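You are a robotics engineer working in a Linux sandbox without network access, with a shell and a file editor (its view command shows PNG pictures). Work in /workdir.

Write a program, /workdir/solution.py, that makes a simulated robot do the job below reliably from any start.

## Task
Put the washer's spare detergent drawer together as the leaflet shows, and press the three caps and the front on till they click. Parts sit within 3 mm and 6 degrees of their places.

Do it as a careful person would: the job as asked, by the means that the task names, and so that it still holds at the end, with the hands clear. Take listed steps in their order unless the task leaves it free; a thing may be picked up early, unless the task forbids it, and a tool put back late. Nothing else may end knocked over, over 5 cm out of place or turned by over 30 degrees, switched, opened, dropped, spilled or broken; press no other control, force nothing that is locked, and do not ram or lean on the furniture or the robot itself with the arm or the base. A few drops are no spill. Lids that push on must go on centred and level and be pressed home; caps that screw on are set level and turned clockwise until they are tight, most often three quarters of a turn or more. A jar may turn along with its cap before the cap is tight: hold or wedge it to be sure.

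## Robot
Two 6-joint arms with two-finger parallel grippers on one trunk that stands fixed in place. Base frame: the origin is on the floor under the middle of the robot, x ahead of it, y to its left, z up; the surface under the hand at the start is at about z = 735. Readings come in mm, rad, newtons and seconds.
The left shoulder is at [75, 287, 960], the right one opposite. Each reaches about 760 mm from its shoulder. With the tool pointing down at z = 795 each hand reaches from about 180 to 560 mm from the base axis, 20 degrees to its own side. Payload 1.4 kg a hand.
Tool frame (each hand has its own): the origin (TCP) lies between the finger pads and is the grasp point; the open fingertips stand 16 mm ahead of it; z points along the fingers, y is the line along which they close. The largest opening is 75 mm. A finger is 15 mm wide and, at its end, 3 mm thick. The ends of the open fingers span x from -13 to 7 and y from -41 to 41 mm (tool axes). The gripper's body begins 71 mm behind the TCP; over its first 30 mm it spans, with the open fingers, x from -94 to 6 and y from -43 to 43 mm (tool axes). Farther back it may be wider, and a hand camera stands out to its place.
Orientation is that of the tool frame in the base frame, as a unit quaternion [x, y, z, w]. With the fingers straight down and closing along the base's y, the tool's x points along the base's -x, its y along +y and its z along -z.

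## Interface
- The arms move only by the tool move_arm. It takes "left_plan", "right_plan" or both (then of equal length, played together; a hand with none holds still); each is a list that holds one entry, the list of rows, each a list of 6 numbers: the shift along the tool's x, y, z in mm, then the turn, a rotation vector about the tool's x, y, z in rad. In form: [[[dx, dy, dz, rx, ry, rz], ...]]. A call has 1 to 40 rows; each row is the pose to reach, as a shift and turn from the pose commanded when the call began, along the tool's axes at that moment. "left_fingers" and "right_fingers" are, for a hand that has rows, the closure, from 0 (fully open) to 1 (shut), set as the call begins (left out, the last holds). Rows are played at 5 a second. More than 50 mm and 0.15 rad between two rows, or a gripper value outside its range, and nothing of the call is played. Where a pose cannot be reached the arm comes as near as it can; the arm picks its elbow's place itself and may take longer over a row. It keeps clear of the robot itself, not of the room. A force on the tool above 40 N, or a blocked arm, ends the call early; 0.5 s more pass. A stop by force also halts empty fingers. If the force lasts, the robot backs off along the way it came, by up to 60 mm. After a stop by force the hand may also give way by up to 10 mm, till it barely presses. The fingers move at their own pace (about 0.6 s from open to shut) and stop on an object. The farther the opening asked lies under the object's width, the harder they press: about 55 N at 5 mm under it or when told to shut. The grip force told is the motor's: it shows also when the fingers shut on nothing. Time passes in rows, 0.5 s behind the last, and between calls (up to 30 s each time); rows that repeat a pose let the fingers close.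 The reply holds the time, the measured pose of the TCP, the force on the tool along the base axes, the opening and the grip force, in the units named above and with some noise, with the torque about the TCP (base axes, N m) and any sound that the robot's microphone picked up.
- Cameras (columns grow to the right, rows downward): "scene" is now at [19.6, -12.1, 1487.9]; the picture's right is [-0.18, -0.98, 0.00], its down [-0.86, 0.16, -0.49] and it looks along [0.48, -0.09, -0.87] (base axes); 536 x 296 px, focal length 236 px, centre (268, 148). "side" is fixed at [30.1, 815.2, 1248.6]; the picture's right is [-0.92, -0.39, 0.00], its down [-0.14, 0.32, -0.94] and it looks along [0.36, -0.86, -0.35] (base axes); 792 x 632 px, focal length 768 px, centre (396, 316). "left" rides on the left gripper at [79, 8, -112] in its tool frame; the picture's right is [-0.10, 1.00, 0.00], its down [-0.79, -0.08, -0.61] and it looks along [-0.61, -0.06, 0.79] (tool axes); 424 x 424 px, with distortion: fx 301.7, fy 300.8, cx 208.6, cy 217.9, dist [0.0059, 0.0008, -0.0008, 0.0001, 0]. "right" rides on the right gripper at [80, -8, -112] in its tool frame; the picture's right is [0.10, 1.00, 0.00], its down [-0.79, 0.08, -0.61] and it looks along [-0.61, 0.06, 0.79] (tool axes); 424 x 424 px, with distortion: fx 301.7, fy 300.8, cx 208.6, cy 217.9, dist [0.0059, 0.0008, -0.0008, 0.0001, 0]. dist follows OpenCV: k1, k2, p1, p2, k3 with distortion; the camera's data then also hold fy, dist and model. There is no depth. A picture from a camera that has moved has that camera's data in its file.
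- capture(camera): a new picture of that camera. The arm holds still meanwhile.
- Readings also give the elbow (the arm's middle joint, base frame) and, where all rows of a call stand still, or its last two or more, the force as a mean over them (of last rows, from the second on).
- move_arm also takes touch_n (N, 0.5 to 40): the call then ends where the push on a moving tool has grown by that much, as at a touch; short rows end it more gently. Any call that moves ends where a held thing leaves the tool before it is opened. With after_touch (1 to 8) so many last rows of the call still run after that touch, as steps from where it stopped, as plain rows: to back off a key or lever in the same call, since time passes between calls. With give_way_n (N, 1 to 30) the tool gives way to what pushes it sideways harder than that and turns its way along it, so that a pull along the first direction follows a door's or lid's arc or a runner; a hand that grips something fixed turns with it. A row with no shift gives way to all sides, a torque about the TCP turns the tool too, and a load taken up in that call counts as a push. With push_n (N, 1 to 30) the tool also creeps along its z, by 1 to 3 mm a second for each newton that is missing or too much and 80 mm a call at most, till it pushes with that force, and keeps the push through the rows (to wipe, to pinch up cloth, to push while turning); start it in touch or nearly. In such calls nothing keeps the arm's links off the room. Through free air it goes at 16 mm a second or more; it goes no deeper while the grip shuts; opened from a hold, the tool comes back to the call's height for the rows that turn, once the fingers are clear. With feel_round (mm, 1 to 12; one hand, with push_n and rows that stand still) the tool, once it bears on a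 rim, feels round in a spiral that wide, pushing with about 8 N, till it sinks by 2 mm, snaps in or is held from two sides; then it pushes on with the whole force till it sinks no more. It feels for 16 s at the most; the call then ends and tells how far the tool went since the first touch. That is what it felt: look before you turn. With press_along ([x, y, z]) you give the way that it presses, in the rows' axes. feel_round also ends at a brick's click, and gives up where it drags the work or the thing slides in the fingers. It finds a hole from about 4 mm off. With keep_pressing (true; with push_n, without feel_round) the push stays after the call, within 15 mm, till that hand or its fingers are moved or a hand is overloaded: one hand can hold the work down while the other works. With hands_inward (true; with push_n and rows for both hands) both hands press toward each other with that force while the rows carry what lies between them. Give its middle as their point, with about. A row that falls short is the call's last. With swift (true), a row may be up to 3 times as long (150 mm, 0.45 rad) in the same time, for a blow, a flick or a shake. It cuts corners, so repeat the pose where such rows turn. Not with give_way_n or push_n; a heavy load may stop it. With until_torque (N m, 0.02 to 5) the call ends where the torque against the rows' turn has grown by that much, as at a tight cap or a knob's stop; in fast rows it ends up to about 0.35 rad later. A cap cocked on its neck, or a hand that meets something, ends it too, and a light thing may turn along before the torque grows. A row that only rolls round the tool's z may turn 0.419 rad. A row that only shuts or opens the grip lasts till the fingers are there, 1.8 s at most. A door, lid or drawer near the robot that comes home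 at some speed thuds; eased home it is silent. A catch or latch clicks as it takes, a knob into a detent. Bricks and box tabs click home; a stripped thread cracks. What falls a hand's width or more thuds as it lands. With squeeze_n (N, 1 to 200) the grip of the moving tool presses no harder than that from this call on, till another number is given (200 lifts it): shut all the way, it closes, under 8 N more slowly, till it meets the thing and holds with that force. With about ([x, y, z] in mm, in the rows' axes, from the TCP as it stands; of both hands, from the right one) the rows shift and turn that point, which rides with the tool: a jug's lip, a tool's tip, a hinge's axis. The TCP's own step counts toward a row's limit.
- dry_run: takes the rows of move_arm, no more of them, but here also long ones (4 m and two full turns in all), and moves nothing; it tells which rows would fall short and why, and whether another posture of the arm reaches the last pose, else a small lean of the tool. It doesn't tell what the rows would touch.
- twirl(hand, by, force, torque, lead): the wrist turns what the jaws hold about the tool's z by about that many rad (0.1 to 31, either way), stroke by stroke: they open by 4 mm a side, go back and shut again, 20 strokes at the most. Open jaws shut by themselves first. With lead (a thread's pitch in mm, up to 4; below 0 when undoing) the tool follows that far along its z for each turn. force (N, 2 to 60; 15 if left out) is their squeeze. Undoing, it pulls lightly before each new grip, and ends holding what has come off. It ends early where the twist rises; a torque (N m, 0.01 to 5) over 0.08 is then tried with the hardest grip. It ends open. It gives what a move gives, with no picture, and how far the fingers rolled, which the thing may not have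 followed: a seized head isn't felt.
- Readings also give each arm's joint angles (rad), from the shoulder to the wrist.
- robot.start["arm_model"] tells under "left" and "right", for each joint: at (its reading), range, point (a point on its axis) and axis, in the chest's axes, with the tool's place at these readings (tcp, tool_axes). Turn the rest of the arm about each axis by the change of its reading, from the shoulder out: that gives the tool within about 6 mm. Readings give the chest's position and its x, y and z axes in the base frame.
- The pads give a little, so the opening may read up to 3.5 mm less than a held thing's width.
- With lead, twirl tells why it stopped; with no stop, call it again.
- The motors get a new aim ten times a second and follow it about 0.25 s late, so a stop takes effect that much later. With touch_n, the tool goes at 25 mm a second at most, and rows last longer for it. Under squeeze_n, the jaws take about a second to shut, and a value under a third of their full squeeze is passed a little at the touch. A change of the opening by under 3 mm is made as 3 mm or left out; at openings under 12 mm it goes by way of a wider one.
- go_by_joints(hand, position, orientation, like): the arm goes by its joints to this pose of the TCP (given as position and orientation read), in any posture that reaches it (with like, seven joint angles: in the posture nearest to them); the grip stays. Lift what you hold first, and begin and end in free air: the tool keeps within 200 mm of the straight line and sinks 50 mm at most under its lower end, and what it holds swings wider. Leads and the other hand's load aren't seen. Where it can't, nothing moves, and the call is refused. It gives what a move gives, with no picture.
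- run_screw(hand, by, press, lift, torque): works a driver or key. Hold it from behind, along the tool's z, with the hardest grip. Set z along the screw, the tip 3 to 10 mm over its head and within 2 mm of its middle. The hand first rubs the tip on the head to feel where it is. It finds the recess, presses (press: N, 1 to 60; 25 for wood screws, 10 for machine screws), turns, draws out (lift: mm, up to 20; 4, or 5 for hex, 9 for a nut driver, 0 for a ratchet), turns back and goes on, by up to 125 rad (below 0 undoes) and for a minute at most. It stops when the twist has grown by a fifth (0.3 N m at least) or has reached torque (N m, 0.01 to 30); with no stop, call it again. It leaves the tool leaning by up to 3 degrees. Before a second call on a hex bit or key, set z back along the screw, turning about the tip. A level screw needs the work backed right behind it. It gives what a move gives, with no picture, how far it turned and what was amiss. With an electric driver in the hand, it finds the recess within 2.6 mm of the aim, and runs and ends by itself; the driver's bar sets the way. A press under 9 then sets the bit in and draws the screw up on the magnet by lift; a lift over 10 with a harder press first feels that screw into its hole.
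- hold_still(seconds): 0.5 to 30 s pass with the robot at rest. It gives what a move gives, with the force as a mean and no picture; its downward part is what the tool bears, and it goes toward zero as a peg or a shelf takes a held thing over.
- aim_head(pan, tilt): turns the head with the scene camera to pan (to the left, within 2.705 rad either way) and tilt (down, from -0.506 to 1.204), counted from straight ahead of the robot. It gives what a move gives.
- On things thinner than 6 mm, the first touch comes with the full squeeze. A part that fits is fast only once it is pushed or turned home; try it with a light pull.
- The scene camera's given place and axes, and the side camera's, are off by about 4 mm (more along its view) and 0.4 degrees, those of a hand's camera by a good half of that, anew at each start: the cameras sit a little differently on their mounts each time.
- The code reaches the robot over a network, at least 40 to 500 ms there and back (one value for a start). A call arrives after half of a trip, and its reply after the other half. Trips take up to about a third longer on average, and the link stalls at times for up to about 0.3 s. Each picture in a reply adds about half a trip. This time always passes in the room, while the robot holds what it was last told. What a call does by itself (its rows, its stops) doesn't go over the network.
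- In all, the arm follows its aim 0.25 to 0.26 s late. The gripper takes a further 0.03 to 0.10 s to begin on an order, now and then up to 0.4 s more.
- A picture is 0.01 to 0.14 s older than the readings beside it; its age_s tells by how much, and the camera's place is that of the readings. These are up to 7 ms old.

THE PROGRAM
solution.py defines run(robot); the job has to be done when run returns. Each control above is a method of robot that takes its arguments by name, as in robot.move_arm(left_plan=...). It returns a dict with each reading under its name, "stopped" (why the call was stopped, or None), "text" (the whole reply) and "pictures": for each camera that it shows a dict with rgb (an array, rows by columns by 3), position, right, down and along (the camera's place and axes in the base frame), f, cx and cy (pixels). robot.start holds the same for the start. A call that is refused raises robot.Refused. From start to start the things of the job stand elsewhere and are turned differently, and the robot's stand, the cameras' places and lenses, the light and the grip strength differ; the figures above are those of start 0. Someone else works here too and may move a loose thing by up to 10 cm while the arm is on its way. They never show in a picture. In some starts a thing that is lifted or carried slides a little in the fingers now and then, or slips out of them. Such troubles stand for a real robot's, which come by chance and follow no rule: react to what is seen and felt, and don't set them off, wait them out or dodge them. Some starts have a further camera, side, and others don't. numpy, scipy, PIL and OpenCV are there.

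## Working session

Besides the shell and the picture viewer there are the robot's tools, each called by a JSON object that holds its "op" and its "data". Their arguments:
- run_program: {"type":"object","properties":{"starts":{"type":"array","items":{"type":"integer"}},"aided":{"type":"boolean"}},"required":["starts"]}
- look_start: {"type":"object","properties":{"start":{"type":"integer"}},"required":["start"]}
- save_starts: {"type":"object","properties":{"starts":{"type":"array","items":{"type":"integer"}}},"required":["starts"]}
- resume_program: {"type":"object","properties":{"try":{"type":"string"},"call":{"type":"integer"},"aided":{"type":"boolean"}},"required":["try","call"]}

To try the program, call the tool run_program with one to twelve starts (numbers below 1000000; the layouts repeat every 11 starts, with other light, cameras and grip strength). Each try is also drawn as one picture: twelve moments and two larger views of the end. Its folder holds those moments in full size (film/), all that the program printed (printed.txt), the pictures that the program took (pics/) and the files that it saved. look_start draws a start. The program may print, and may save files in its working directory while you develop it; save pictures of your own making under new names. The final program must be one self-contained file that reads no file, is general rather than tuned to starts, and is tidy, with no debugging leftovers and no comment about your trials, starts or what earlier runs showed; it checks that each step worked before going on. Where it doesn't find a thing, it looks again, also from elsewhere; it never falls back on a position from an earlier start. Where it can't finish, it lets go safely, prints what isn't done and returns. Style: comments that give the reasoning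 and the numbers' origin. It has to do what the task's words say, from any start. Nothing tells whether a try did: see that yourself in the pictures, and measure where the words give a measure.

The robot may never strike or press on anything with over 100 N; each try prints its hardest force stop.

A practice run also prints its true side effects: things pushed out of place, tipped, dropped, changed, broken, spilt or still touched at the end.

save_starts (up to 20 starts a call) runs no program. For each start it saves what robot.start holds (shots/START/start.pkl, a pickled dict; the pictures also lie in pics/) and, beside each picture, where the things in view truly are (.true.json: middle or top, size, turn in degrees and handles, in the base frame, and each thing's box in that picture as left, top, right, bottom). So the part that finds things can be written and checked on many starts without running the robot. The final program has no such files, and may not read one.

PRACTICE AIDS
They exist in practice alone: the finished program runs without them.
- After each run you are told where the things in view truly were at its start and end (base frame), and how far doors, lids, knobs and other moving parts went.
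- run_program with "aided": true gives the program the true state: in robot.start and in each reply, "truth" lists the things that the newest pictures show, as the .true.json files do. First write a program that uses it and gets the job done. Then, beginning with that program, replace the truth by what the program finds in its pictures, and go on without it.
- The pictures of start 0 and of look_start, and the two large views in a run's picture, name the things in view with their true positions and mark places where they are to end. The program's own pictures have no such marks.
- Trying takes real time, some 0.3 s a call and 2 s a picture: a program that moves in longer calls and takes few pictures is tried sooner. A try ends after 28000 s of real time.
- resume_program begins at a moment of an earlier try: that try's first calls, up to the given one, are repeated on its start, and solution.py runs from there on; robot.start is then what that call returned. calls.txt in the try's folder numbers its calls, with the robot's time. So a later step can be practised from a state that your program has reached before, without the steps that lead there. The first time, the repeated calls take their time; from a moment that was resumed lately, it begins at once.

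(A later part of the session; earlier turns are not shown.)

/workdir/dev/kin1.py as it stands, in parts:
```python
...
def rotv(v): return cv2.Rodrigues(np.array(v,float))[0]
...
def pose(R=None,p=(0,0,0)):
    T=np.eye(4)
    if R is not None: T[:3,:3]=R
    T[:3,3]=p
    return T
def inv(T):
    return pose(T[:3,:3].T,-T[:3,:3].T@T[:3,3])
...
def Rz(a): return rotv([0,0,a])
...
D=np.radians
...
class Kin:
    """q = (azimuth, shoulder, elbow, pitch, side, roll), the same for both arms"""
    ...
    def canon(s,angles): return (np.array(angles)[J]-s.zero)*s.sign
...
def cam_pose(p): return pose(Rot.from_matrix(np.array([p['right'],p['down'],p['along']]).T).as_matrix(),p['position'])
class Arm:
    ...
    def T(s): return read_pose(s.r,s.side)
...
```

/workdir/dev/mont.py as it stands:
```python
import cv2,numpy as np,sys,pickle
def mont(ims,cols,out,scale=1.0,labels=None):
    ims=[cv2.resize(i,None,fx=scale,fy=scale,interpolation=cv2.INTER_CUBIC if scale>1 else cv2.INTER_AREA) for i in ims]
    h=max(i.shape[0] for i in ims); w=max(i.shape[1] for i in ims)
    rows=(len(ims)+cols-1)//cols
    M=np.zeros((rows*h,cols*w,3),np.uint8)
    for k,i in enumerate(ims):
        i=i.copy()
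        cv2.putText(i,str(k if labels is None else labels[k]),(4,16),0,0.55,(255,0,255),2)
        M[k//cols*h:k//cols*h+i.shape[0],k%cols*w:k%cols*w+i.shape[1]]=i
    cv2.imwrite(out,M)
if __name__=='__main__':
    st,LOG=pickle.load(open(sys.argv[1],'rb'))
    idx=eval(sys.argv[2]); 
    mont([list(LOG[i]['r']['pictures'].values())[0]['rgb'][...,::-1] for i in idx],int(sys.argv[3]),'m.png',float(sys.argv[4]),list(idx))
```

View /workdir/z.png

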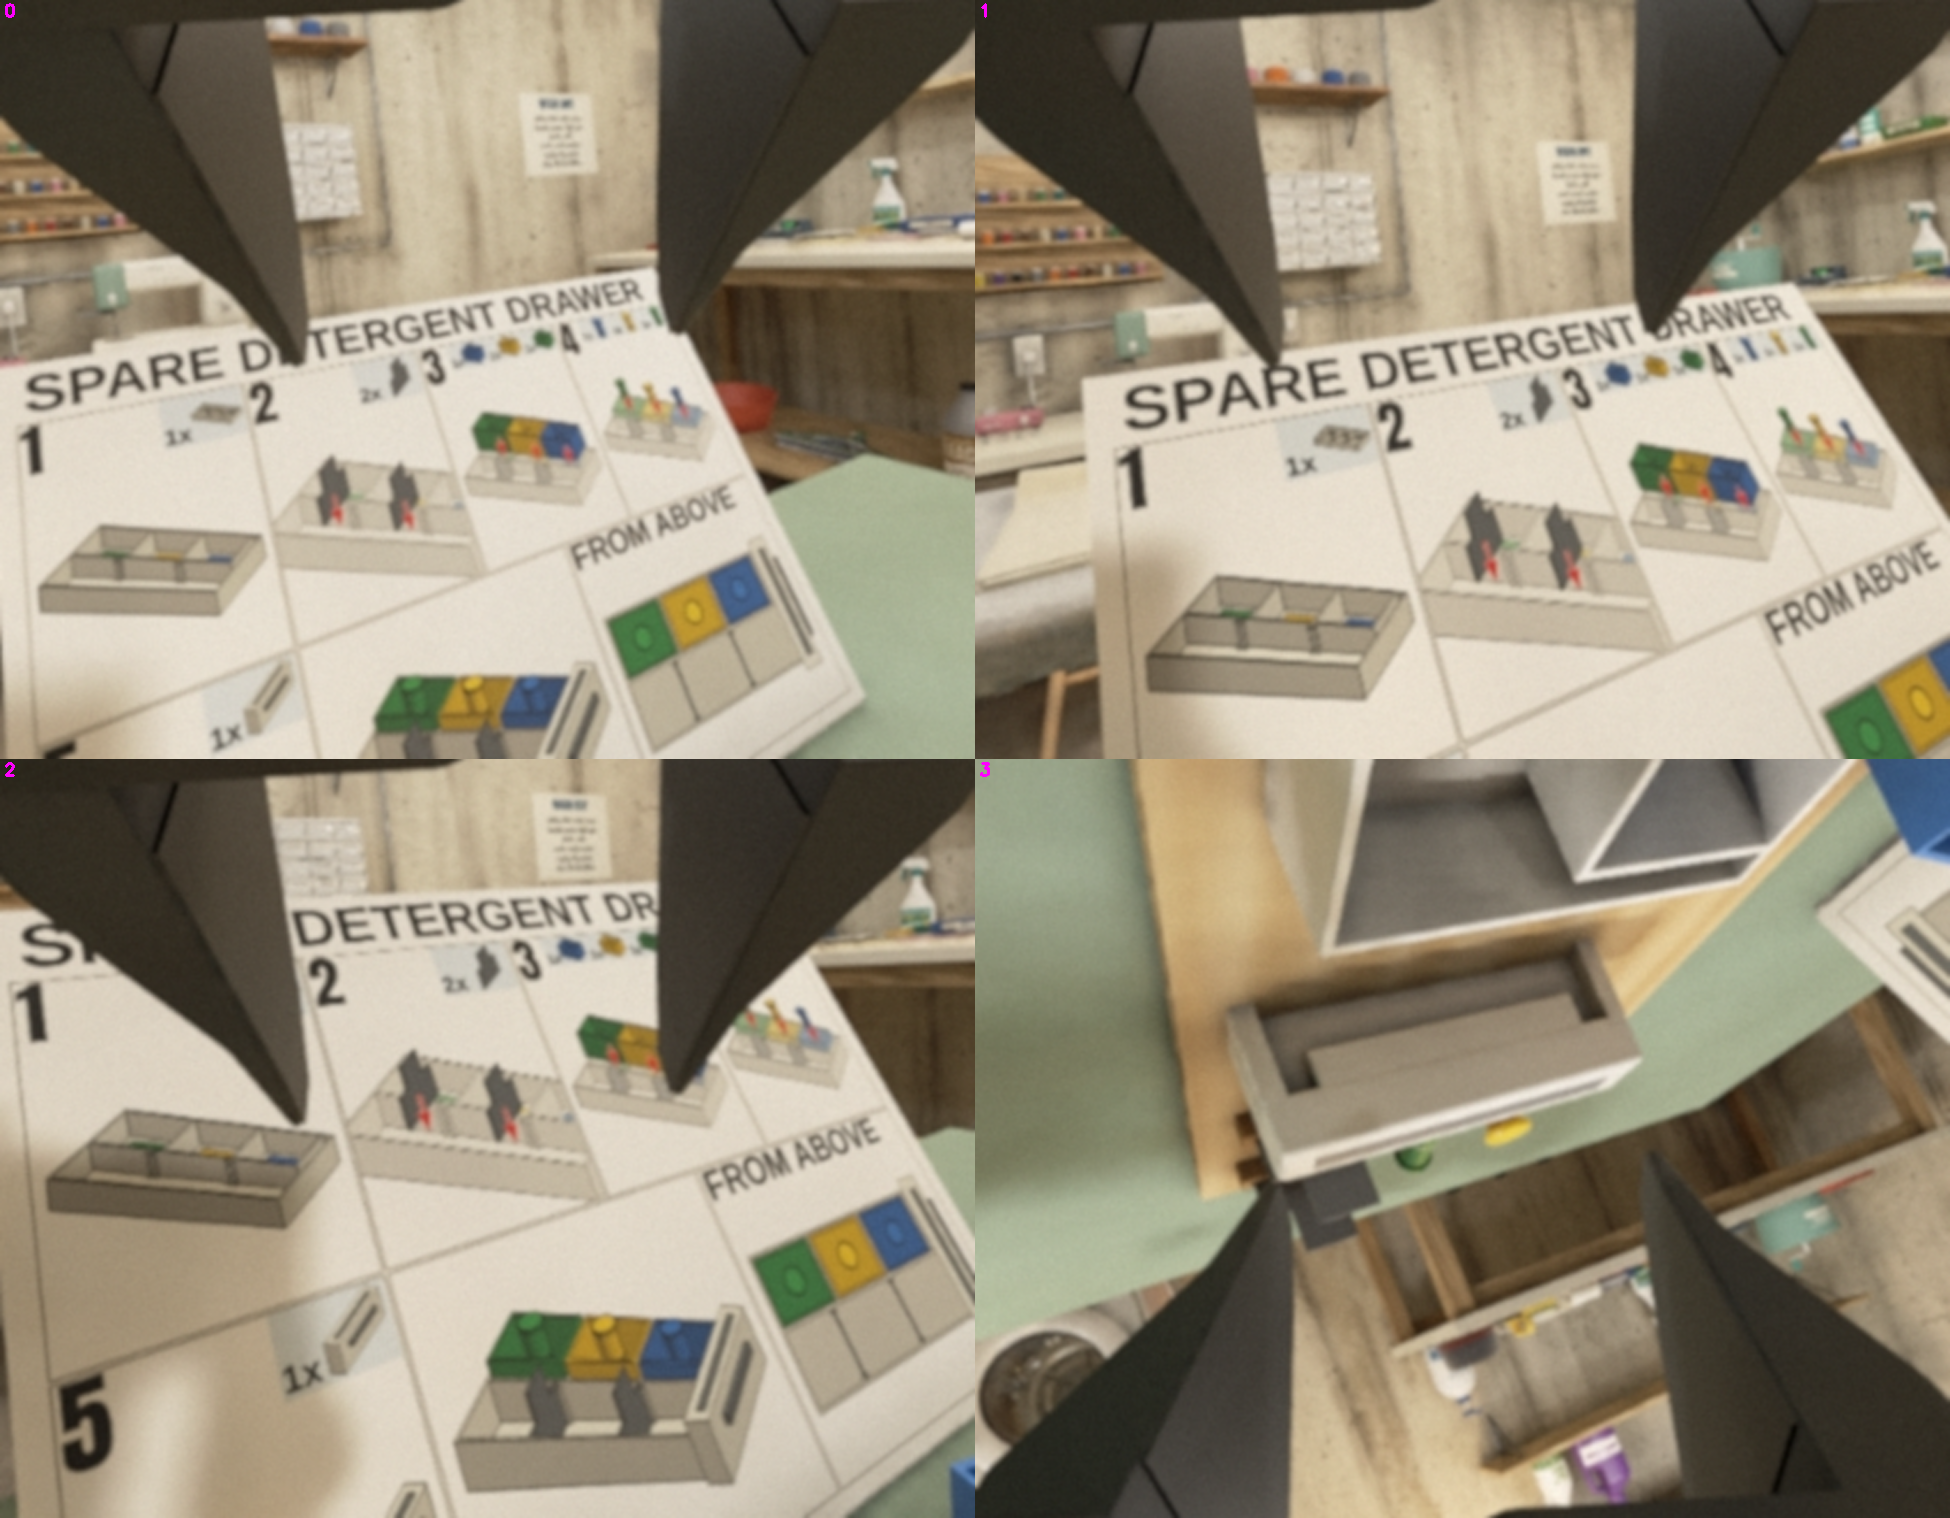

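View /workdir/m.png

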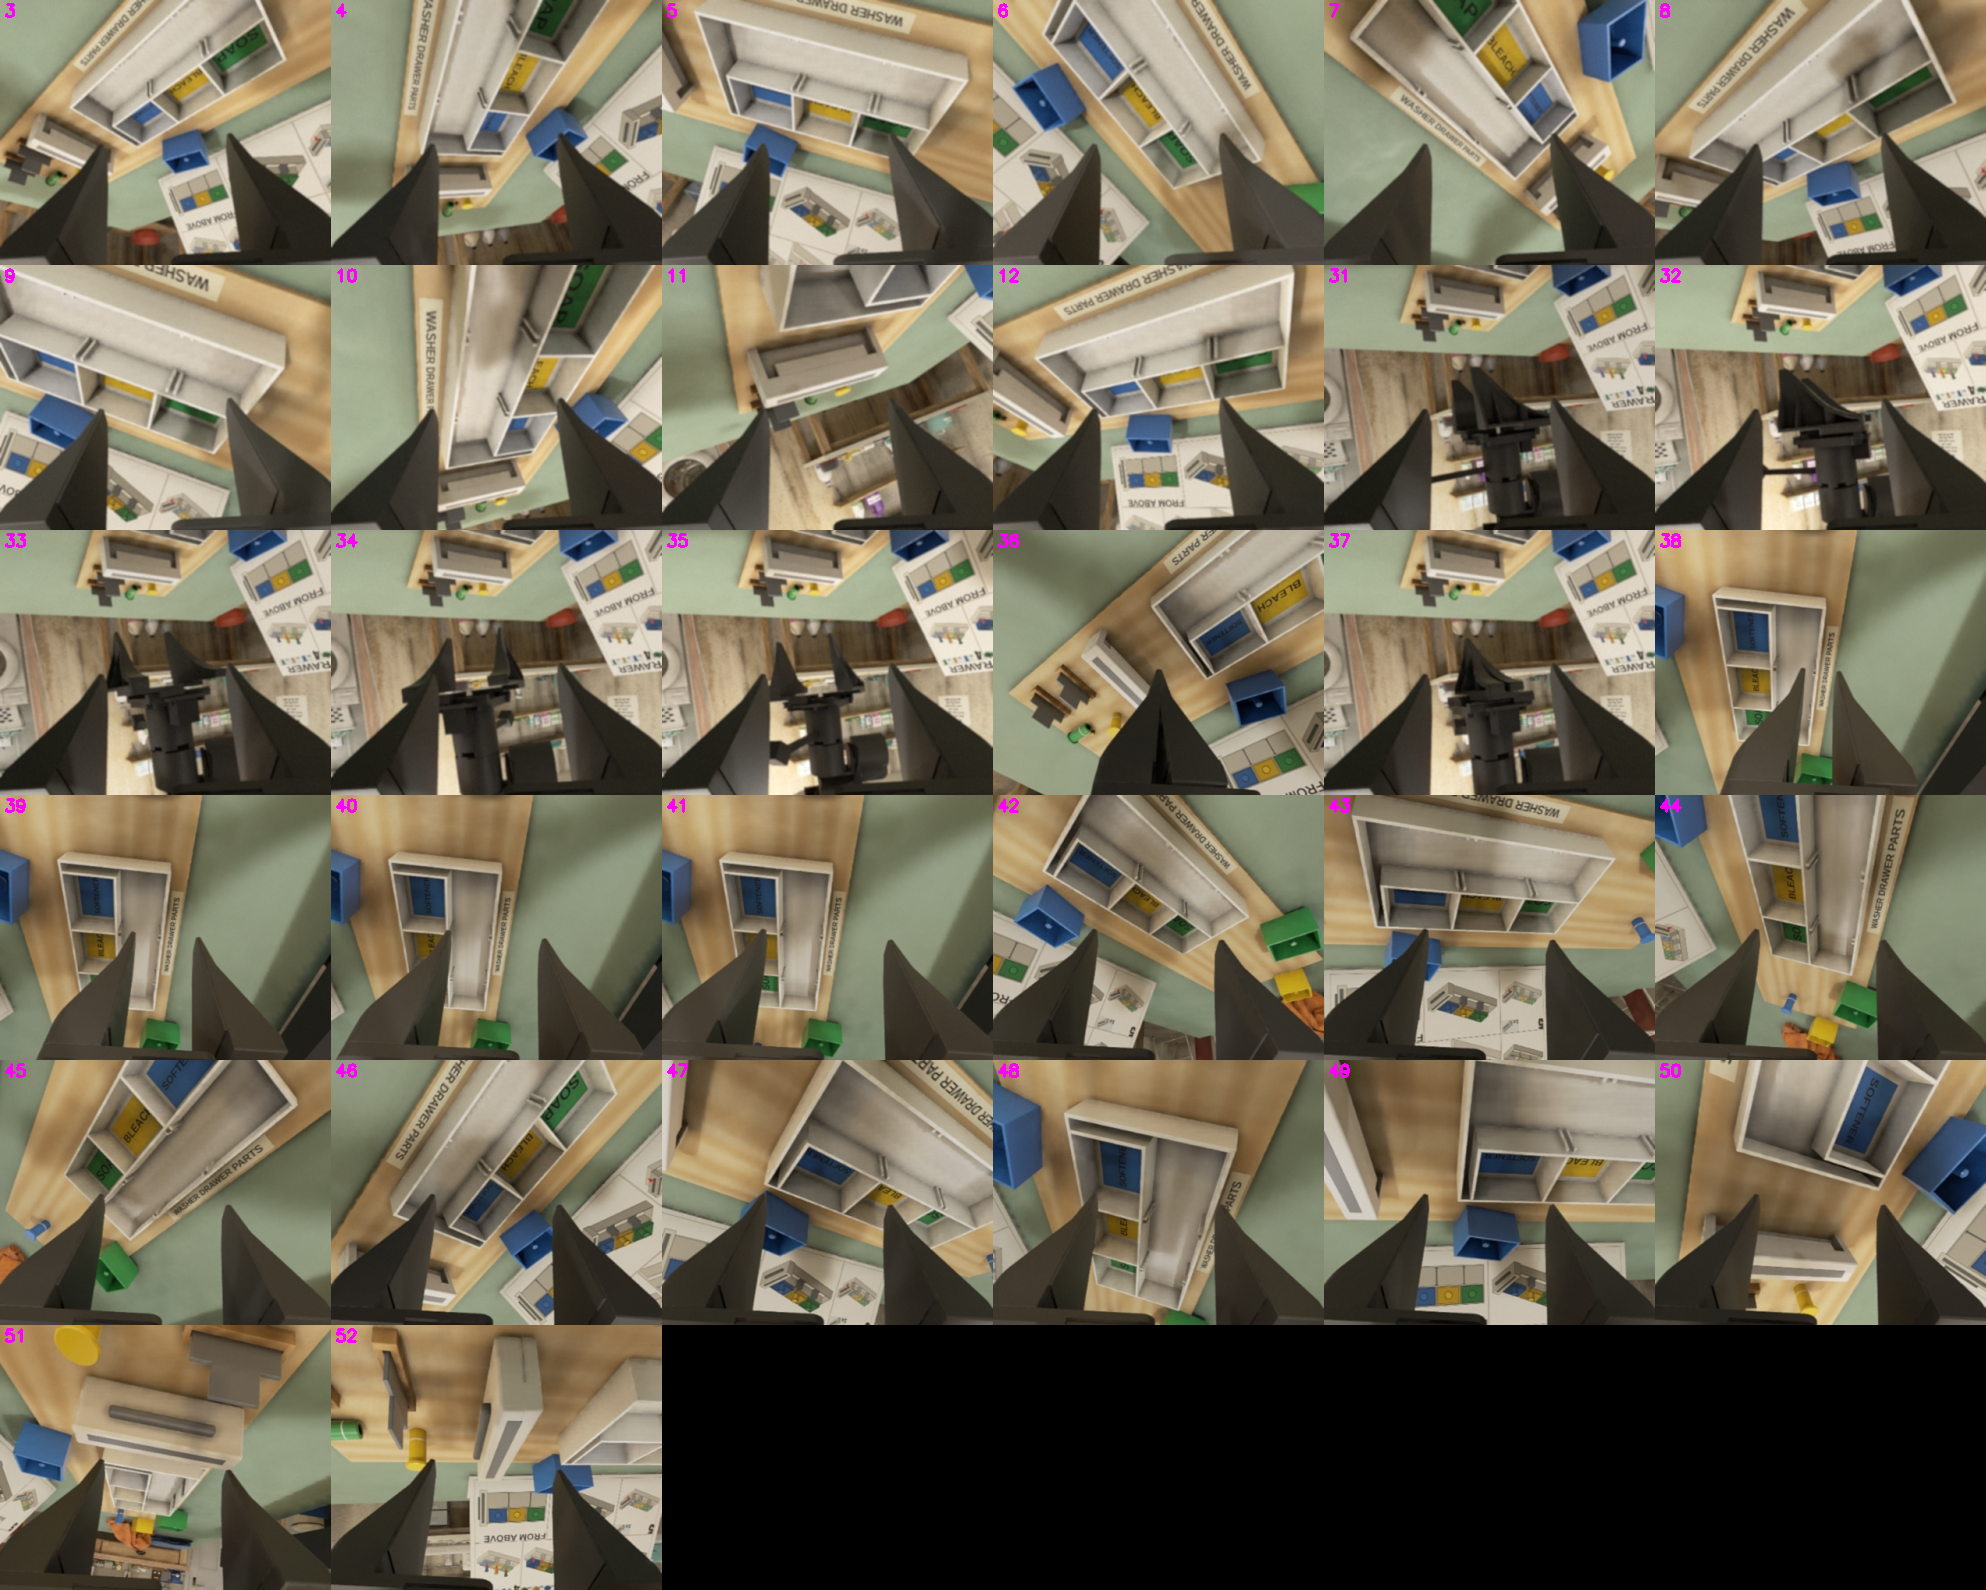

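```bash
cd /workdir/dev; cat > fit0.py <<'E'
from kin1 import *
from scipy.optimize import least_squares
class View:
    def __init__(s,pic):
        s.rgb=pic['rgb']; s.T=cam_pose(pic); s.f=np.array([pic['f'],pic.get('fy',pic['f'])]); s.c=np.array([pic['cx'],pic['cy']])-0.5
        s.k=np.array(pic.get('dist',np.zeros(5)))
        s.img=cv2.GaussianBlur(s.rgb.astype(np.float32),(0,0),0.5)
        s.h,s.w=s.rgb.shape[:2]
        s.free=np.ones((s.h,s.w),bool)
        if 'dist' in pic:
            g=cv2.GaussianBlur(s.rgb,(0,0),1).astype(int)
            dark=((g.max(2)<105)&(g.max(2)-g.min(2)<22)).astype(np.uint8)
            dark[:165]=0; dark[315:]=1
            dark=cv2.morphologyEx(dark,cv2.MORPH_OPEN,np.ones((3,3)))
            n,lab=cv2.connectedComponents(dark)
            s.free=cv2.dilate((lab==lab[-1,200]).astype(np.uint8),np.ones((9,9)))==0
    def proj(s,P):
        x=P[...,:2]/np.maximum(P[...,2:],1); r=(x*x).sum(-1,keepdims=True); r=np.minimum(r,4)
        k=s.k; xy=x[...,:1]*x[...,1:]
        x=x*(1+k[0]*r+k[1]*r*r)+np.concatenate([2*k[2]*xy+k[3]*(r+2*x[...,:1]**2),k[2]*(r+2*x[...,1:]**2)+2*k[3]*xy],-1)
        return x*s.f+s.c
    def ray(s,uv):
        uv=np.array(uv,float); x=(uv-s.c)/s.f
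        for i in range(3):
            P=np.concatenate([x,np.ones(x.shape[:-1]+(1,))],-1); x=x+(uv-s.proj(P*100))/s.f
        return np.concatenate([x,np.ones(x.shape[:-1]+(1,))],-1)
def app(T,P): return P@T[:3,:3].T+T[:3,3]
def inside(B,P): return ((P[:,None]>B[None,:,0])&(P[:,None]<B[None,:,1])).all(2).any(1)
def boxes(L): return np.array([np.sort(np.array(b,float).reshape(3,2),1).T for b in L])
def samples(B,step=3,decal=()):
    out=[]
    for bi,b in enumerate(B):
        for a in range(3):
            u,v=[i for i in range(3) if i!=a]
            Lx=b[1,a]-b[0,a]; n=int(Lx/step)
            if n==0: continue
            for iu in(0,1):
                for iv in(0,1):
                    F=np.zeros((n,3)); F[:,a]=(np.arange(n)+0.5)/n; F[:,u]=iu; F[:,v]=iv
                    P=b[0]+F*(b[1]-b[0]); cnt=0
                    e=0.02 if bi in decal else 0.25
                    for su in(-1,1):
                        for sv in(-1,1):
                            d=np.zeros(3); d[u]=su*e; d[v]=sv*e
                            cnt=cnt+inside(B,P+d)
                    for f,c in zip(F,cnt):
                        if c==1 or (c==3 and bi not in decal): out.append((bi,a,*f,c))
    return np.array(out)
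def points(B,S):
    bi=S[:,0].astype(int); return B[bi,0]+S[:,2:5]*(B[bi,1]-B[bi,0]),np.eye(3)[S[:,1].astype(int)]
def hidden(B,P,eye,shr=0.2):
    d=eye-P; d=np.where(np.abs(d)<1e-9,1e-9,d)
    t0=(B[None,:,0]+shr-P[:,None])/d[:,None]; t1=(B[None,:,1]-shr-P[:,None])/d[:,None]
    ok=((B[:,1]-B[:,0]).min(1)>2*shr)
    lo=np.minimum(t0,t1).max(2); hi=np.maximum(t0,t1).min(2)
    return ((lo<hi)&(hi>0)&(lo<1)&ok).any(1)
def match(v,C,P,t,B,R):
    """C: object in camera"""
    Pc=app(C,P); uv=v.proj(Pc); tn=v.proj(Pc+t@C[:3,:3].T)-uv
    ln=np.linalg.norm(tn,axis=1); n=np.c_[-tn[:,1],tn[:,0]]/ln[:,None]
    ok=(uv>3).all(1)&(uv[:,0]<v.w-4)&(uv[:,1]<v.h-4)&(Pc[:,2]>30)&(ln*Pc[:,2]/v.f[0]>0.3)
    ok[ok]=v.free[uv[ok,1].astype(int),uv[ok,0].astype(int)]
    ok[ok]=~hidden(B,P[ok],inv(C)[:3,3])
    idx=np.nonzero(ok)[0]; uv=uv[ok]; n=n[ok]
    if len(idx)==0: return idx,uv,n,uv[:,0],uv[:,0]
    s=np.arange(-R-1.5,R+1.6,0.5)
    prof=0
    for o in(-1,0,1):
        X=(uv[:,None]+s[None,:,None]*n[:,None]+o*np.c_[n[:,1],-n[:,0]][:,None]).astype(np.float32)
        prof=prof+cv2.remap(v.img,X[...,0],X[...,1],cv2.INTER_CUBIC,borderMode=cv2.BORDER_REPLICATE)/3
    g=np.linalg.norm(prof[:,2:]-prof[:,:-2],axis=2); s=s[1:-1]
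    pk=(g[:,1:-1]>g[:,:-2])&(g[:,1:-1]>=g[:,2:])&(g[:,1:-1]>4)
    off=s[1:-1]+0.25*(g[:,:-2]-g[:,2:])/np.minimum(g[:,:-2]-2*g[:,1:-1]+g[:,2:],-1e-6)
    sc=np.where(pk,np.minimum(g[:,1:-1],20)*np.exp(-0.5*(s[1:-1]/(0.6*R))**2),0)
    b=sc.argmax(1); r=np.arange(len(b))
    w=np.where(sc[r,b]>0,np.minimum(g[r,b+1],20)/20,0); o=np.where(w>0,off[r,b],0)
    return idx,uv+o[:,None]*n,n,w,o
def delta(x): return pose(rotv(x[3:]/100),x[:3])
def refine(v,C,P,t,B,Rs=(8,6,4,3,2,2,2)):
    for R in Rs:
        idx,uv,n,w,o=match(v,C,P,t,B,R)
        if len(idx)<10: return C,0
        for it in range(3):
            f=lambda x:((v.proj(app(C@delta(x),P[idx]))-uv)*n).sum(1)
            r=f(np.zeros(6)); Jm=np.array([(f(np.eye(6)[i]*0.1)-r)/0.1 for i in range(6)]).T
            W=w/(1+(r/(0.3*R))**2)
            C=C@delta(-np.linalg.solve(Jm.T@(Jm*W[:,None])+0.05*np.eye(6),Jm.T@(W*r)))
    idx,uv,n,w,o=match(v,C,P,t,B,2)
    return C,(w*np.exp(-0.5*(o/0.7)**2)).sum()/max(len(idx),1)
def coarse(v,C,P,t,B,R=40,k=3):
    idx,uv,n,w,o=match(v,C,P,t,B,2); uv=v.proj(app(C,P[idx]))
    im=cv2.GaussianBlur(v.img,(0,0),0.8); gx=cv2.Sobel(im,-1,1,0)/8; gy=cv2.Sobel(im,-1,0,1)/8
    S=np.zeros((2*R+1,2*R+1)); b=np.round(np.arctan2(n[:,1],n[:,0])/np.pi*12).astype(int)%12
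    for a in np.unique(b):
        c,s_=np.cos(a*np.pi/12),np.sin(a*np.pi/12)
        G=np.clip(np.linalg.norm(gx*c+gy*s_,axis=2)-1.5*np.linalg.norm(gy*c-gx*s_,axis=2),0,10)*v.free
        G=np.pad(cv2.GaussianBlur(G,(0,0),1.2),R)
        for x,y in np.round(uv[b==a]).astype(int): S+=G[y:y+2*R+1,x:x+2*R+1]
    out=[]; m=uv.mean(0)
    for i in range(k):
        y,x=np.unravel_index(S.argmax(),S.shape); S[max(0,y-4):y+5,max(0,x-4):x+5]=0
        a=v.ray(m); b_=v.ray(m+[x-R,y-R]); a/=np.linalg.norm(a); b_/=np.linalg.norm(b_)
        out.append(pose(rotv(np.cross(a,b_)))@C)
    return out
def find(v,C,P,t,B,R=40):
    best=(None,-1); rng=np.random.default_rng(0)
    for C0 in coarse(v,C,P,t,B,R):
        r=refine(v,C0,P,t,B)
        if r[1]>best[1]: best=r
    for i in range(10):
        r=refine(v,best[0]@delta(rng.normal(size=6)*2),P,t,B,(5,4,3,2,2,2))
        if r[1]>best[1]: best=r
    return best
def draw(v,C,P,t,B,sc=2,im=None):
    if im is None: im=cv2.resize(v.rgb[...,::-1],None,fx=sc,fy=sc,interpolation=cv2.INTER_CUBIC)
    idx,uv,n,w,o=match(v,C,P,t,B,2)
    for p,ww,oo in zip(v.proj(app(C,P[idx])),w,o):
        cv2.circle(im,tuple(np.round(((p+0.5)*sc-0.5)*16).astype(int)),14,(0,0,255) if ww>0 and abs(oo)<0.8 else (255,0,255) if ww>0 else (255,255,0),-1,cv2.LINE_AA,4)
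    return im
def load(run):
    st,LOG=pickle.load(open(f'../runs/{run}/log.pkl','rb'))
    out=[]
    for l in LOG:
        side,p=list(l['r']['pictures'].items())[0]
        v=View(p); v.tag=l['tag']; v.side=side; v.r=l['r']; v.q=Kin(st,side).canon(l['r'][side+'_joint angles']); v.cmd=l['cmd']
        out.append(v)
    return st,out
def bundle(vs,Cs,model,p,free,S,Rs=(4,3,2,2,2)):
    p=dict(p)
    for R in Rs:
        B=model(p); P,t=points(B,S)
        M=[match(v,C,P,t,B,R) for v,C in zip(vs,Cs)]
        for it in range(3):
            P,t=points(model(p),S)
            Pk=[points(model({**p,k:p[k]+0.1}),S)[0] for k in free]
            nf=len(free); H=np.eye(nf+6*len(vs))*0.02; g=np.zeros(len(H))
            for i,(v,C,(idx,uv,n,w,o)) in enumerate(zip(vs,Cs,M)):
                f=lambda x,Q:((v.proj(app(C@delta(x),Q[idx]))-uv)*n).sum(1)
                r=f(np.zeros(6),P)
                Jm=np.array([(f(np.zeros(6),Q)-r)/0.1 for Q in Pk]+[(f(np.eye(6)[j]*0.1,P)-r)/0.1 for j in range(6)]).T
                W=w/(1+(r/(0.3*R))**2); ix=np.r_[:nf,nf+6*i:nf+6*i+6]
                H[np.ix_(ix,ix)]+=Jm.T@(Jm*W[:,None]); g[ix]+=Jm.T@(W*r)
            x=-np.linalg.solve(H,g)
            for k,d in zip(free,x): p[k]+=d
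            Cs=[C@delta(x[nf+6*i:nf+6*i+6]) for i,C in enumerate(Cs)]
    return p,Cs
E
cat > m_shell.py <<'E'
from fit0 import *
from mont import mont
p0=dict(L=120,W=62.5,H=36,wy=60,wy2=-60,xb=-117.5,xf=115,m0=-0.5,m1=2,a0=-45.5,a1=-43,b0=29,b1=31.5,c0=103.5,c1=106,fl=3,r1=-44.25,r2=30.25,rg=2,rw=4,rd=3,rh=33,lx=28,ly=21,l1=-81.5,l2=-7,l3=67.5,lyc=31,W2=62.5)
def shell(p):
    g=type('P',(),p)
    L=[(-g.L,g.L,-g.W2,g.W,0,g.fl),(-g.L,g.L,g.wy,g.W,0,g.H),(-g.L,g.L,-g.W2,g.wy2,0,g.H),(-g.L,g.xb,-g.W2,g.W,0,g.H),(g.xf,g.L,-g.W2,g.W,0,g.H),
       (g.xb,g.c1,g.m0,g.m1,g.fl,g.H)]
    L+=[(a,b,g.m1,g.wy,g.fl,g.H) for a,b in((g.a0,g.a1),(g.b0,g.b1),(g.c0,g.c1))]
    L+=[(x-g.lx,x+g.lx,g.lyc-g.ly,g.lyc+g.ly,g.fl,g.fl+0.2) for x in(g.l1,g.l2,g.l3)]
    for x in(g.r1,g.r2):
        for s in(-1,1):
            L+=[(x+s*g.rg,x+s*g.rw,g.m0,g.m0-g.rd,g.fl,g.rh),(x+s*g.rg,x+s*g.rw,g.wy2,g.wy2+g.rd,g.fl,g.rh)]
    return boxes(L)
if __name__=='__main__':
    st,V=load('005_start4'); _,V2=load('004_start4')
    vs=[v for v in V+V2 if v.tag in('shell','sw','w','shut')]
    B=shell(p0)[:12]; S=samples(B,3,(9,10,11)); S=S[S[:,5]==1]; P,t=points(B,S)
    O=pose(Rz(D(-91)),[456,-11,744])
    Cs=[];sc=[]
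    for v in vs:
        C,s=find(v,inv(v.T)@O,P,t,B); Cs.append(C); sc.append(s)
    print(np.round(sc,2))
    pickle.dump(Cs,open('shellC.pkl','wb'))
    idx=[0,1,2,3,5,7,8,27,28,32,33,34,35,37,38,39]
    mont([draw(vs[i],Cs[i],P,t,B,1.15)[:370] for i in idx],4,'../m.png',1,idx)
E
time python3 m_shell.py
```

```text
[0.7  0.74 0.65 0.66 0.64 0.65 0.63 0.73 0.66 0.66 0.65 0.65 0.65 0.66 0.66 0.66 0.66 0.66 0.64 0.66 0.66 0.65 0.66 0.65 0.64 0.65 0.64 0.76 0.68 0.69 0.71 0.68 0.78 0.75 0.84 0.7  0.77 0.74 0.69
 0.72 0.62 0.75 0.75 0.75 0.67]
real	0m29.346s
user	0m28.564s
sys	0m0.940s
```

View /workdir/m.png

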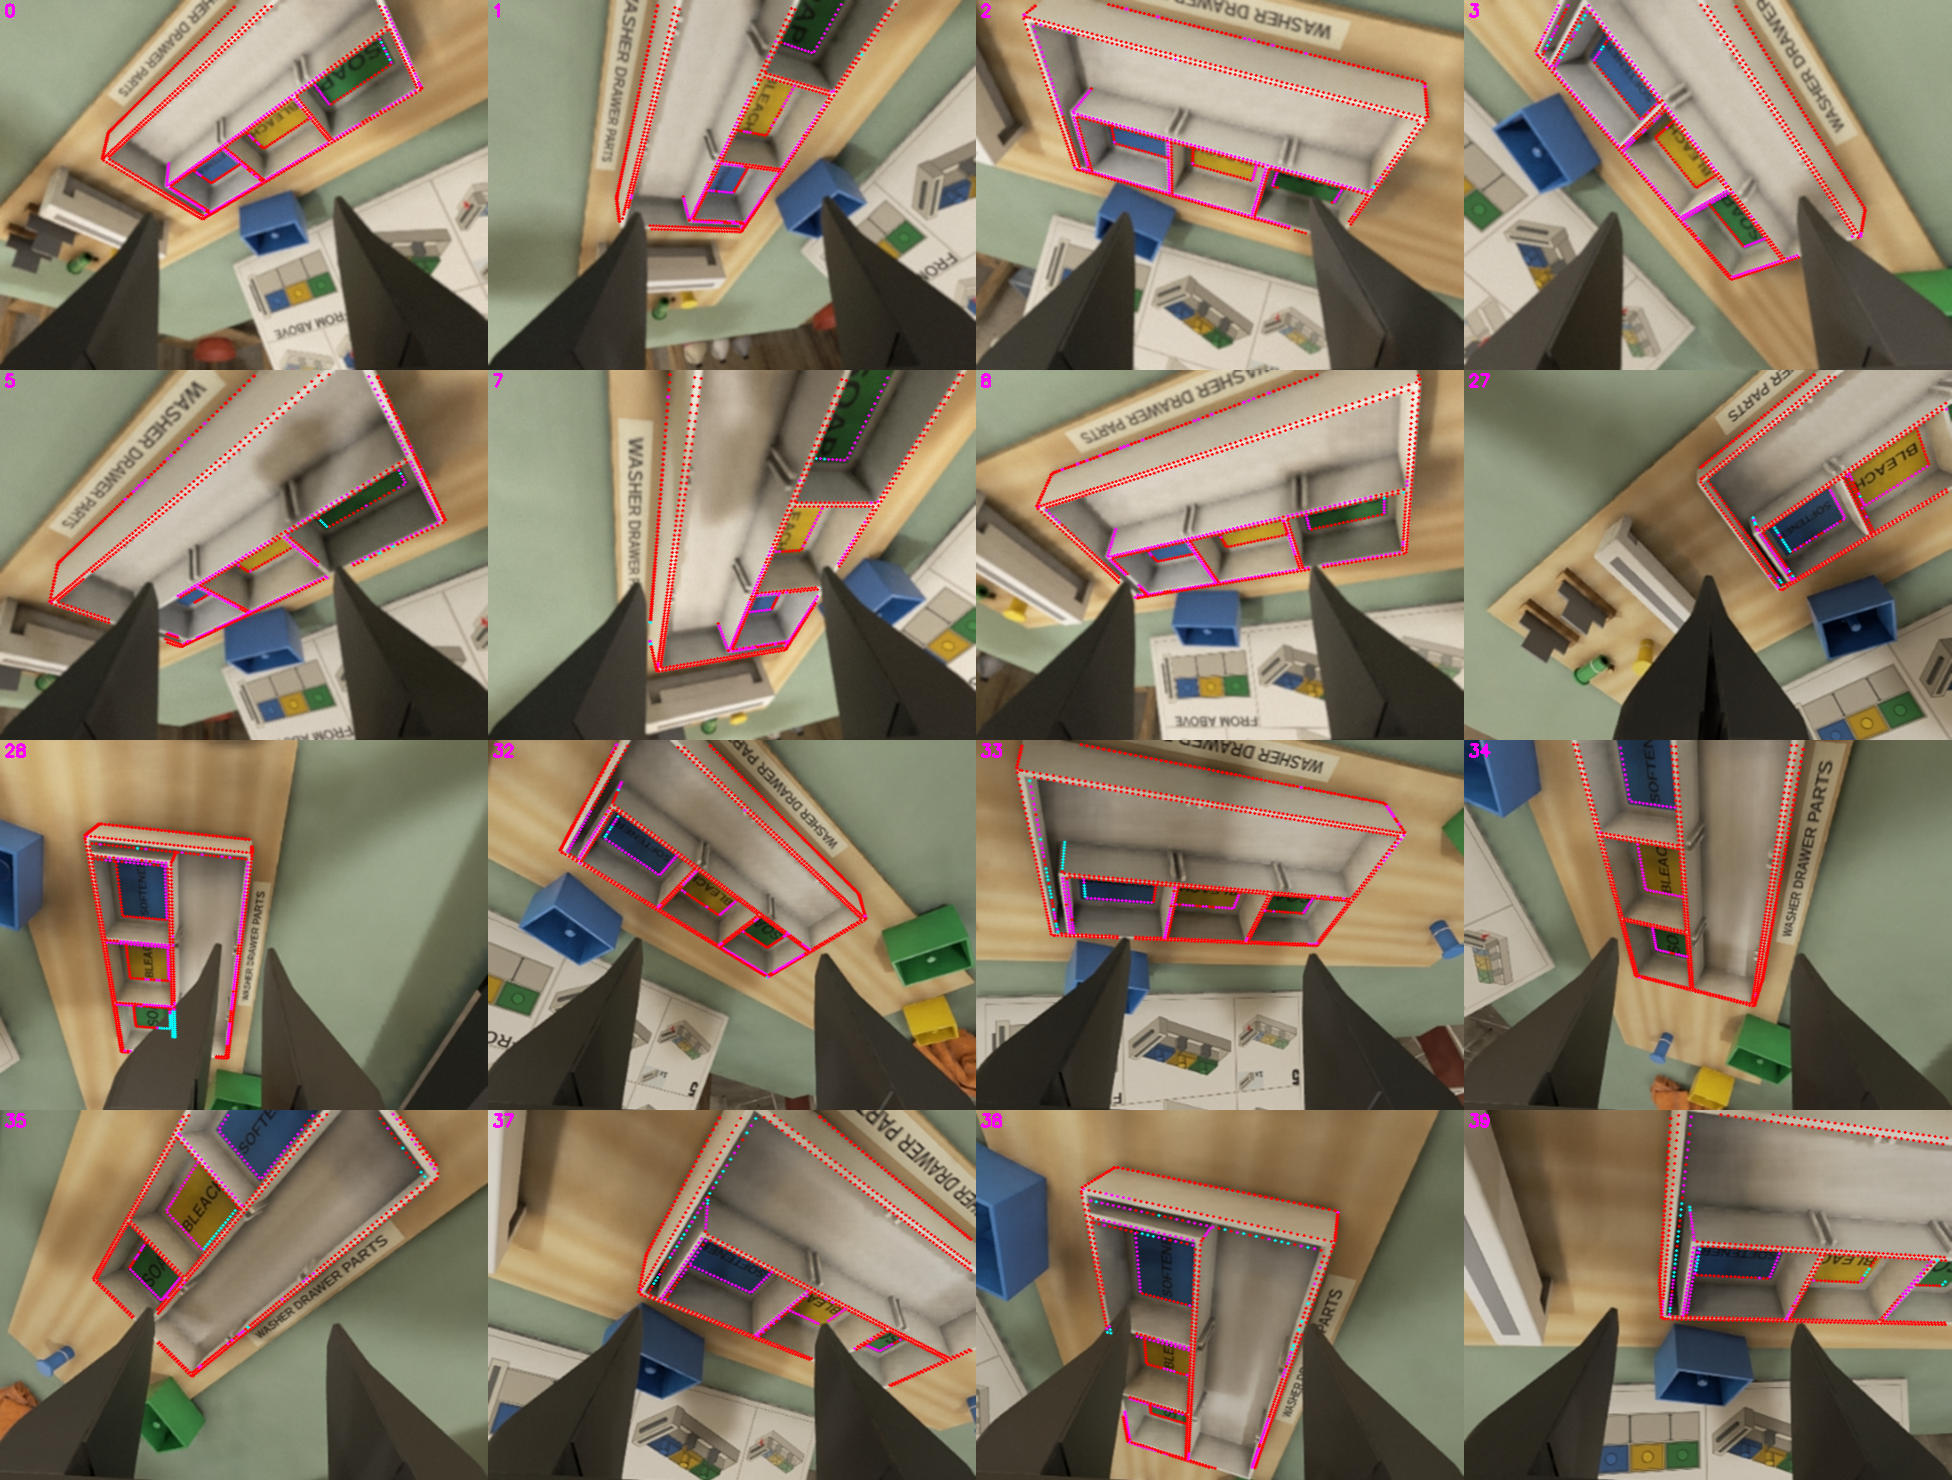

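```bash
cd /workdir/dev; cat > t.py <<'E'
from m_shell import *
st,V=load('005_start4'); _,V2=load('004_start4')
vs=[v for v in V+V2 if v.tag in('shell','sw','w','shut')]
Cs=pickle.load(open('shellC.pkl','rb'))
sel=list(range(9))+[27,28]+list(range(32,45))
vs=[vs[i] for i in sel]; Cs=[Cs[i] for i in sel]
p=dict(p0,xf=117.3)
m=lambda p:shell(p)[:12]
S=samples(m(p),3,(9,10,11)); S=S[S[:,5]==1]
free='H wy wy2 xb xf m0 m1 a0 a1 b0 b1 c0 c1 fl lx ly l1 l2 l3 lyc W'.split()
p,Cs=bundle(vs,Cs,m,p,free,S,(4,3,3,2,2,2,2))
print({k:round(float(p[k]),2) for k in free})
pickle.dump((p,Cs,sel),open('shellfit.pkl','wb'))
def rect(vs,Cs,O,a,b,ra,rb,k=7,B=None):
    A,Bb=np.meshgrid(np.arange(*ra,1/k),np.arange(*rb,1/k))
    P=np.array(O)+A[...,None]*a+Bb[...,None]*b
    out=[]
    for v,C in zip(vs,Cs):
        uv=v.proj(app(C,P)).astype(np.float32)
        im=cv2.remap(v.rgb.astype(np.float32),uv[...,0],uv[...,1],cv2.INTER_CUBIC)
        ok=cv2.remap(v.free.astype(np.float32),uv[...,0],uv[...,1],cv2.INTER_LINEAR)>0.9
        im[~ok]=np.nan; out.append(im)
    return np.array(out)
rs=[i for i,v in enumerate(vs) if v.side=='right']
R=rect([vs[i] for i in rs],[Cs[i] for i in rs],(0,0,p['H']),np.array([1,0,0]),np.array([0,1,0]),(-125,125),(-67,67))
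M=np.nan_to_num(np.nanmean(R,0))
cv2.imwrite('../m.png',np.clip((M[::-1,:,::-1]-60)*1.6,0,255).astype(np.uint8))
g=M.mean(2)
x=np.arange(-125,125,1/7); y=np.arange(-67,67,1/7)
def edges(pr,c):
    d=np.gradient(cv2.GaussianBlur(pr[None],(0,0),1.5)[0])*7
    print([ (round(float(c[i]),2),int(d[i])) for i in range(1,len(d)-1) if abs(d[i])>6 and abs(d[i])>=abs(d[i-1]) and abs(d[i])>abs(d[i+1])])
edges(g[(y>12)&(y<50)].mean(0),x); edges(g[(y>-45)&(y<-15)].mean(0),x)
for a,b in((-105,-55),(-30,20),(45,95)): edges(g[:,(x>a)&(x<b)].mean(1),y)
E
time python3 t.py
```

```text
{'H': 34.72, 'wy': 59.4, 'wy2': -59.67, 'xb': -116.78, 'xf': 116.96, 'm0': -1.06, 'm1': 2.09, 'a0': -45.07, 'a1': -41.78, 'b0': 29.94, 'b1': 33.21, 'c0': 104.91, 'c1': 104.93, 'fl': 2.87, 'lx': 29.88, 'ly': 21.89, 'l1': -80.97, 'l2': -6.06, 'l3': 68.91, 'lyc': 30.69, 'W': 62.76}
[(-120.0, 13), (-116.71, -14), (-45.0, 55), (-41.86, -18), (30.0, 65), (33.0, -18), (36.29, -6), (39.43, -9), (44.71, -8), (105.0, 76), (108.0, -68), (111.0, -14), (117.0, 81), (120.0, -18)]
[(-120.0, 17), (-116.71, -11), (117.0, 69), (120.0, -31), (121.71, -9), (123.14, -9)]
[(-62.43, 25), (-59.57, -33), (-0.86, 20), (2.0, -43), (59.57, 28), (62.57, -22)]
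[(-62.43, 33), (-59.71, -28), (-0.86, 26), (2.0, -50), (59.57, 34), (62.57, -29)]
[(-62.43, 43), (-59.71, -37), (-0.86, 34), (2.0, -70), (59.57, 36), (62.57, -43)]
real	0m6.476s
user	0m5.745s
sys	0m1.118s
```

View /workdir/m.png

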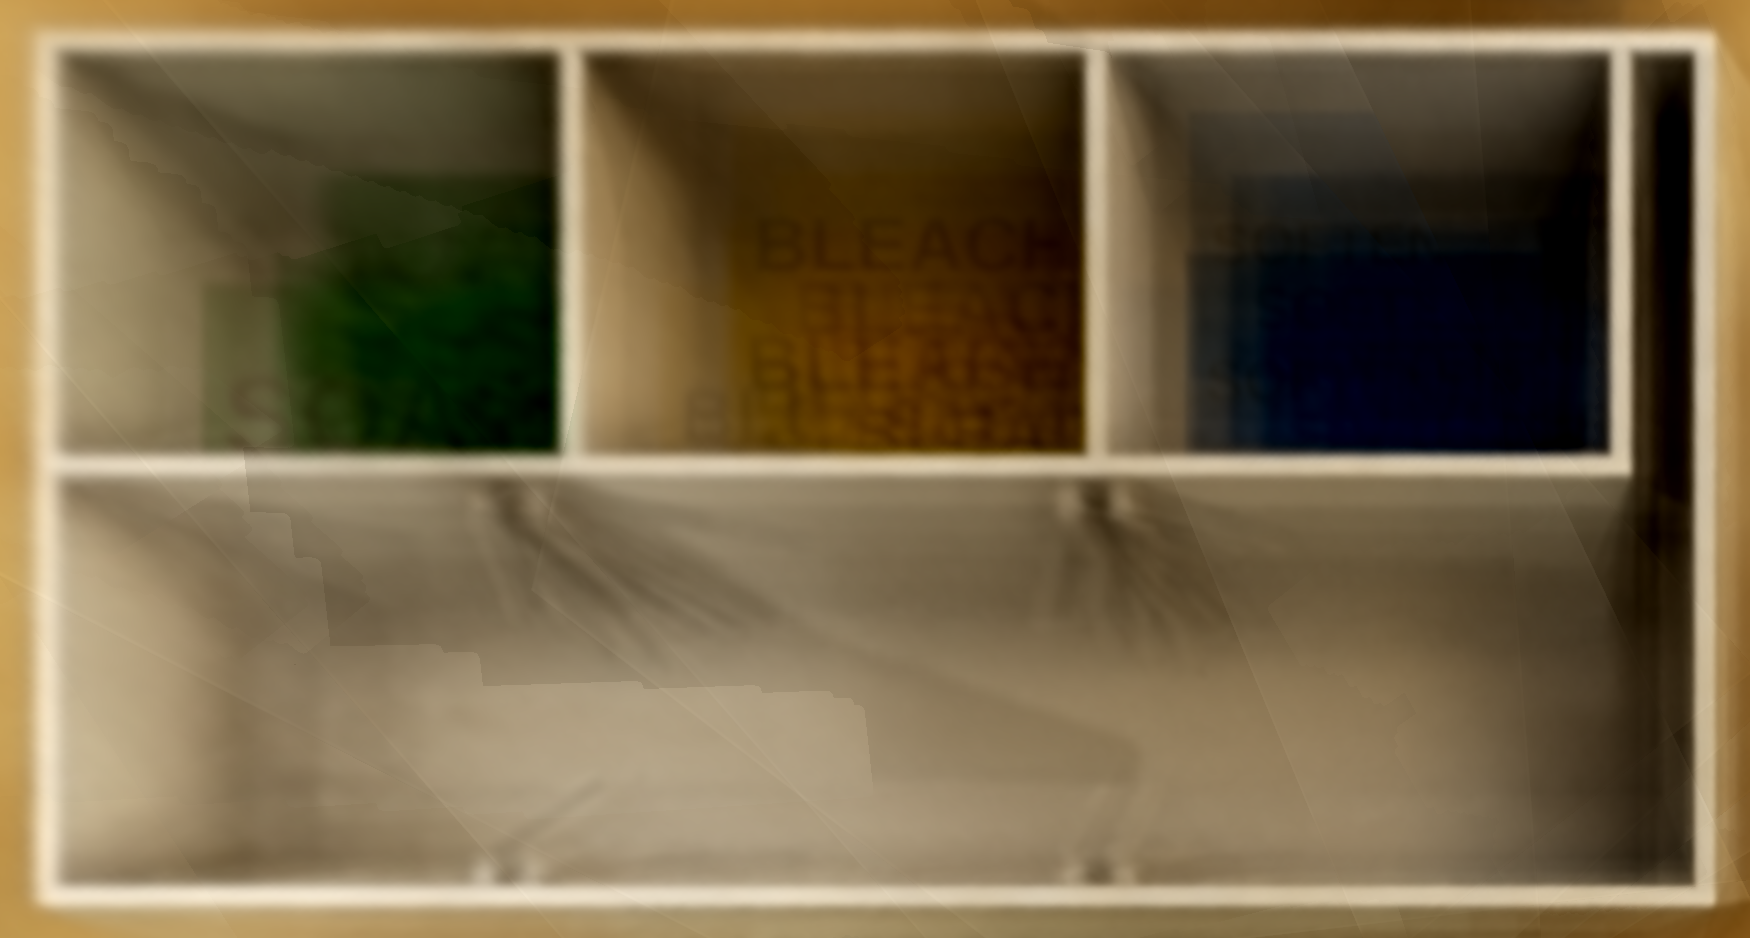

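```bash
cd /workdir/dev; cat >> fit0.py <<'E'
def rect(vs,Cs,O,a,b,ra,rb,k=7):
    A,Bb=np.meshgrid(np.arange(*ra,1/k),np.arange(*rb,1/k))
    P=np.array(O)+A[...,None]*np.array(a)+Bb[...,None]*np.array(b)
    out=[]
    for v,C in zip(vs,Cs):
        uv=v.proj(app(C,P)).astype(np.float32)
        im=cv2.remap(v.rgb.astype(np.float32),uv[...,0],uv[...,1],cv2.INTER_CUBIC)
        ok=cv2.remap(v.free.astype(np.float32),uv[...,0],uv[...,1],cv2.INTER_LINEAR)>0.9
        im[~ok]=np.nan; out.append(im)
    return np.array(out)
E
cat > t.py <<'E'
from m_shell import *
st,V=load('005_start4'); _,V2=load('004_start4')
vs=[v for v in V+V2 if v.tag in('shell','sw','w','shut')]
p,Cs,sel=pickle.load(open('shellfit.pkl','rb'))
vs=[vs[i] for i in sel]
ims=[];lab=[]
for i,(v,C) in enumerate(zip(vs,Cs)):
  for x,y,sg in((31.5,-1,-1),(-52.5,-1,-1),(31.5,-59.5,1),(-52.5,-59.5,1)):
    e=inv(C)[:3,3]; d=e-[x,y,30]
    if d[1]*sg>0.15*np.linalg.norm(d) and np.linalg.norm(d)<240 and v.side=='right':
        uv=v.proj(app(C,np.array([x,y,28.])))
        if uv.min()>25 and uv.max()<390 and v.free[int(uv[1]),int(uv[0])]:
            c=cv2.getRectSubPix(v.rgb,(50,50),tuple(uv))
            ims.append(cv2.resize(c[...,::-1],None,fx=7,fy=7,interpolation=cv2.INTER_CUBIC)); lab.append(f'{i} {x} {y} {int(np.linalg.norm(d))}')
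mont(ims[:20],5,'../m.png',1,lab)
E
time python3 t.py
```

```text
real	0m1.396s
user	0m1.431s
sys	0m0.202s
```

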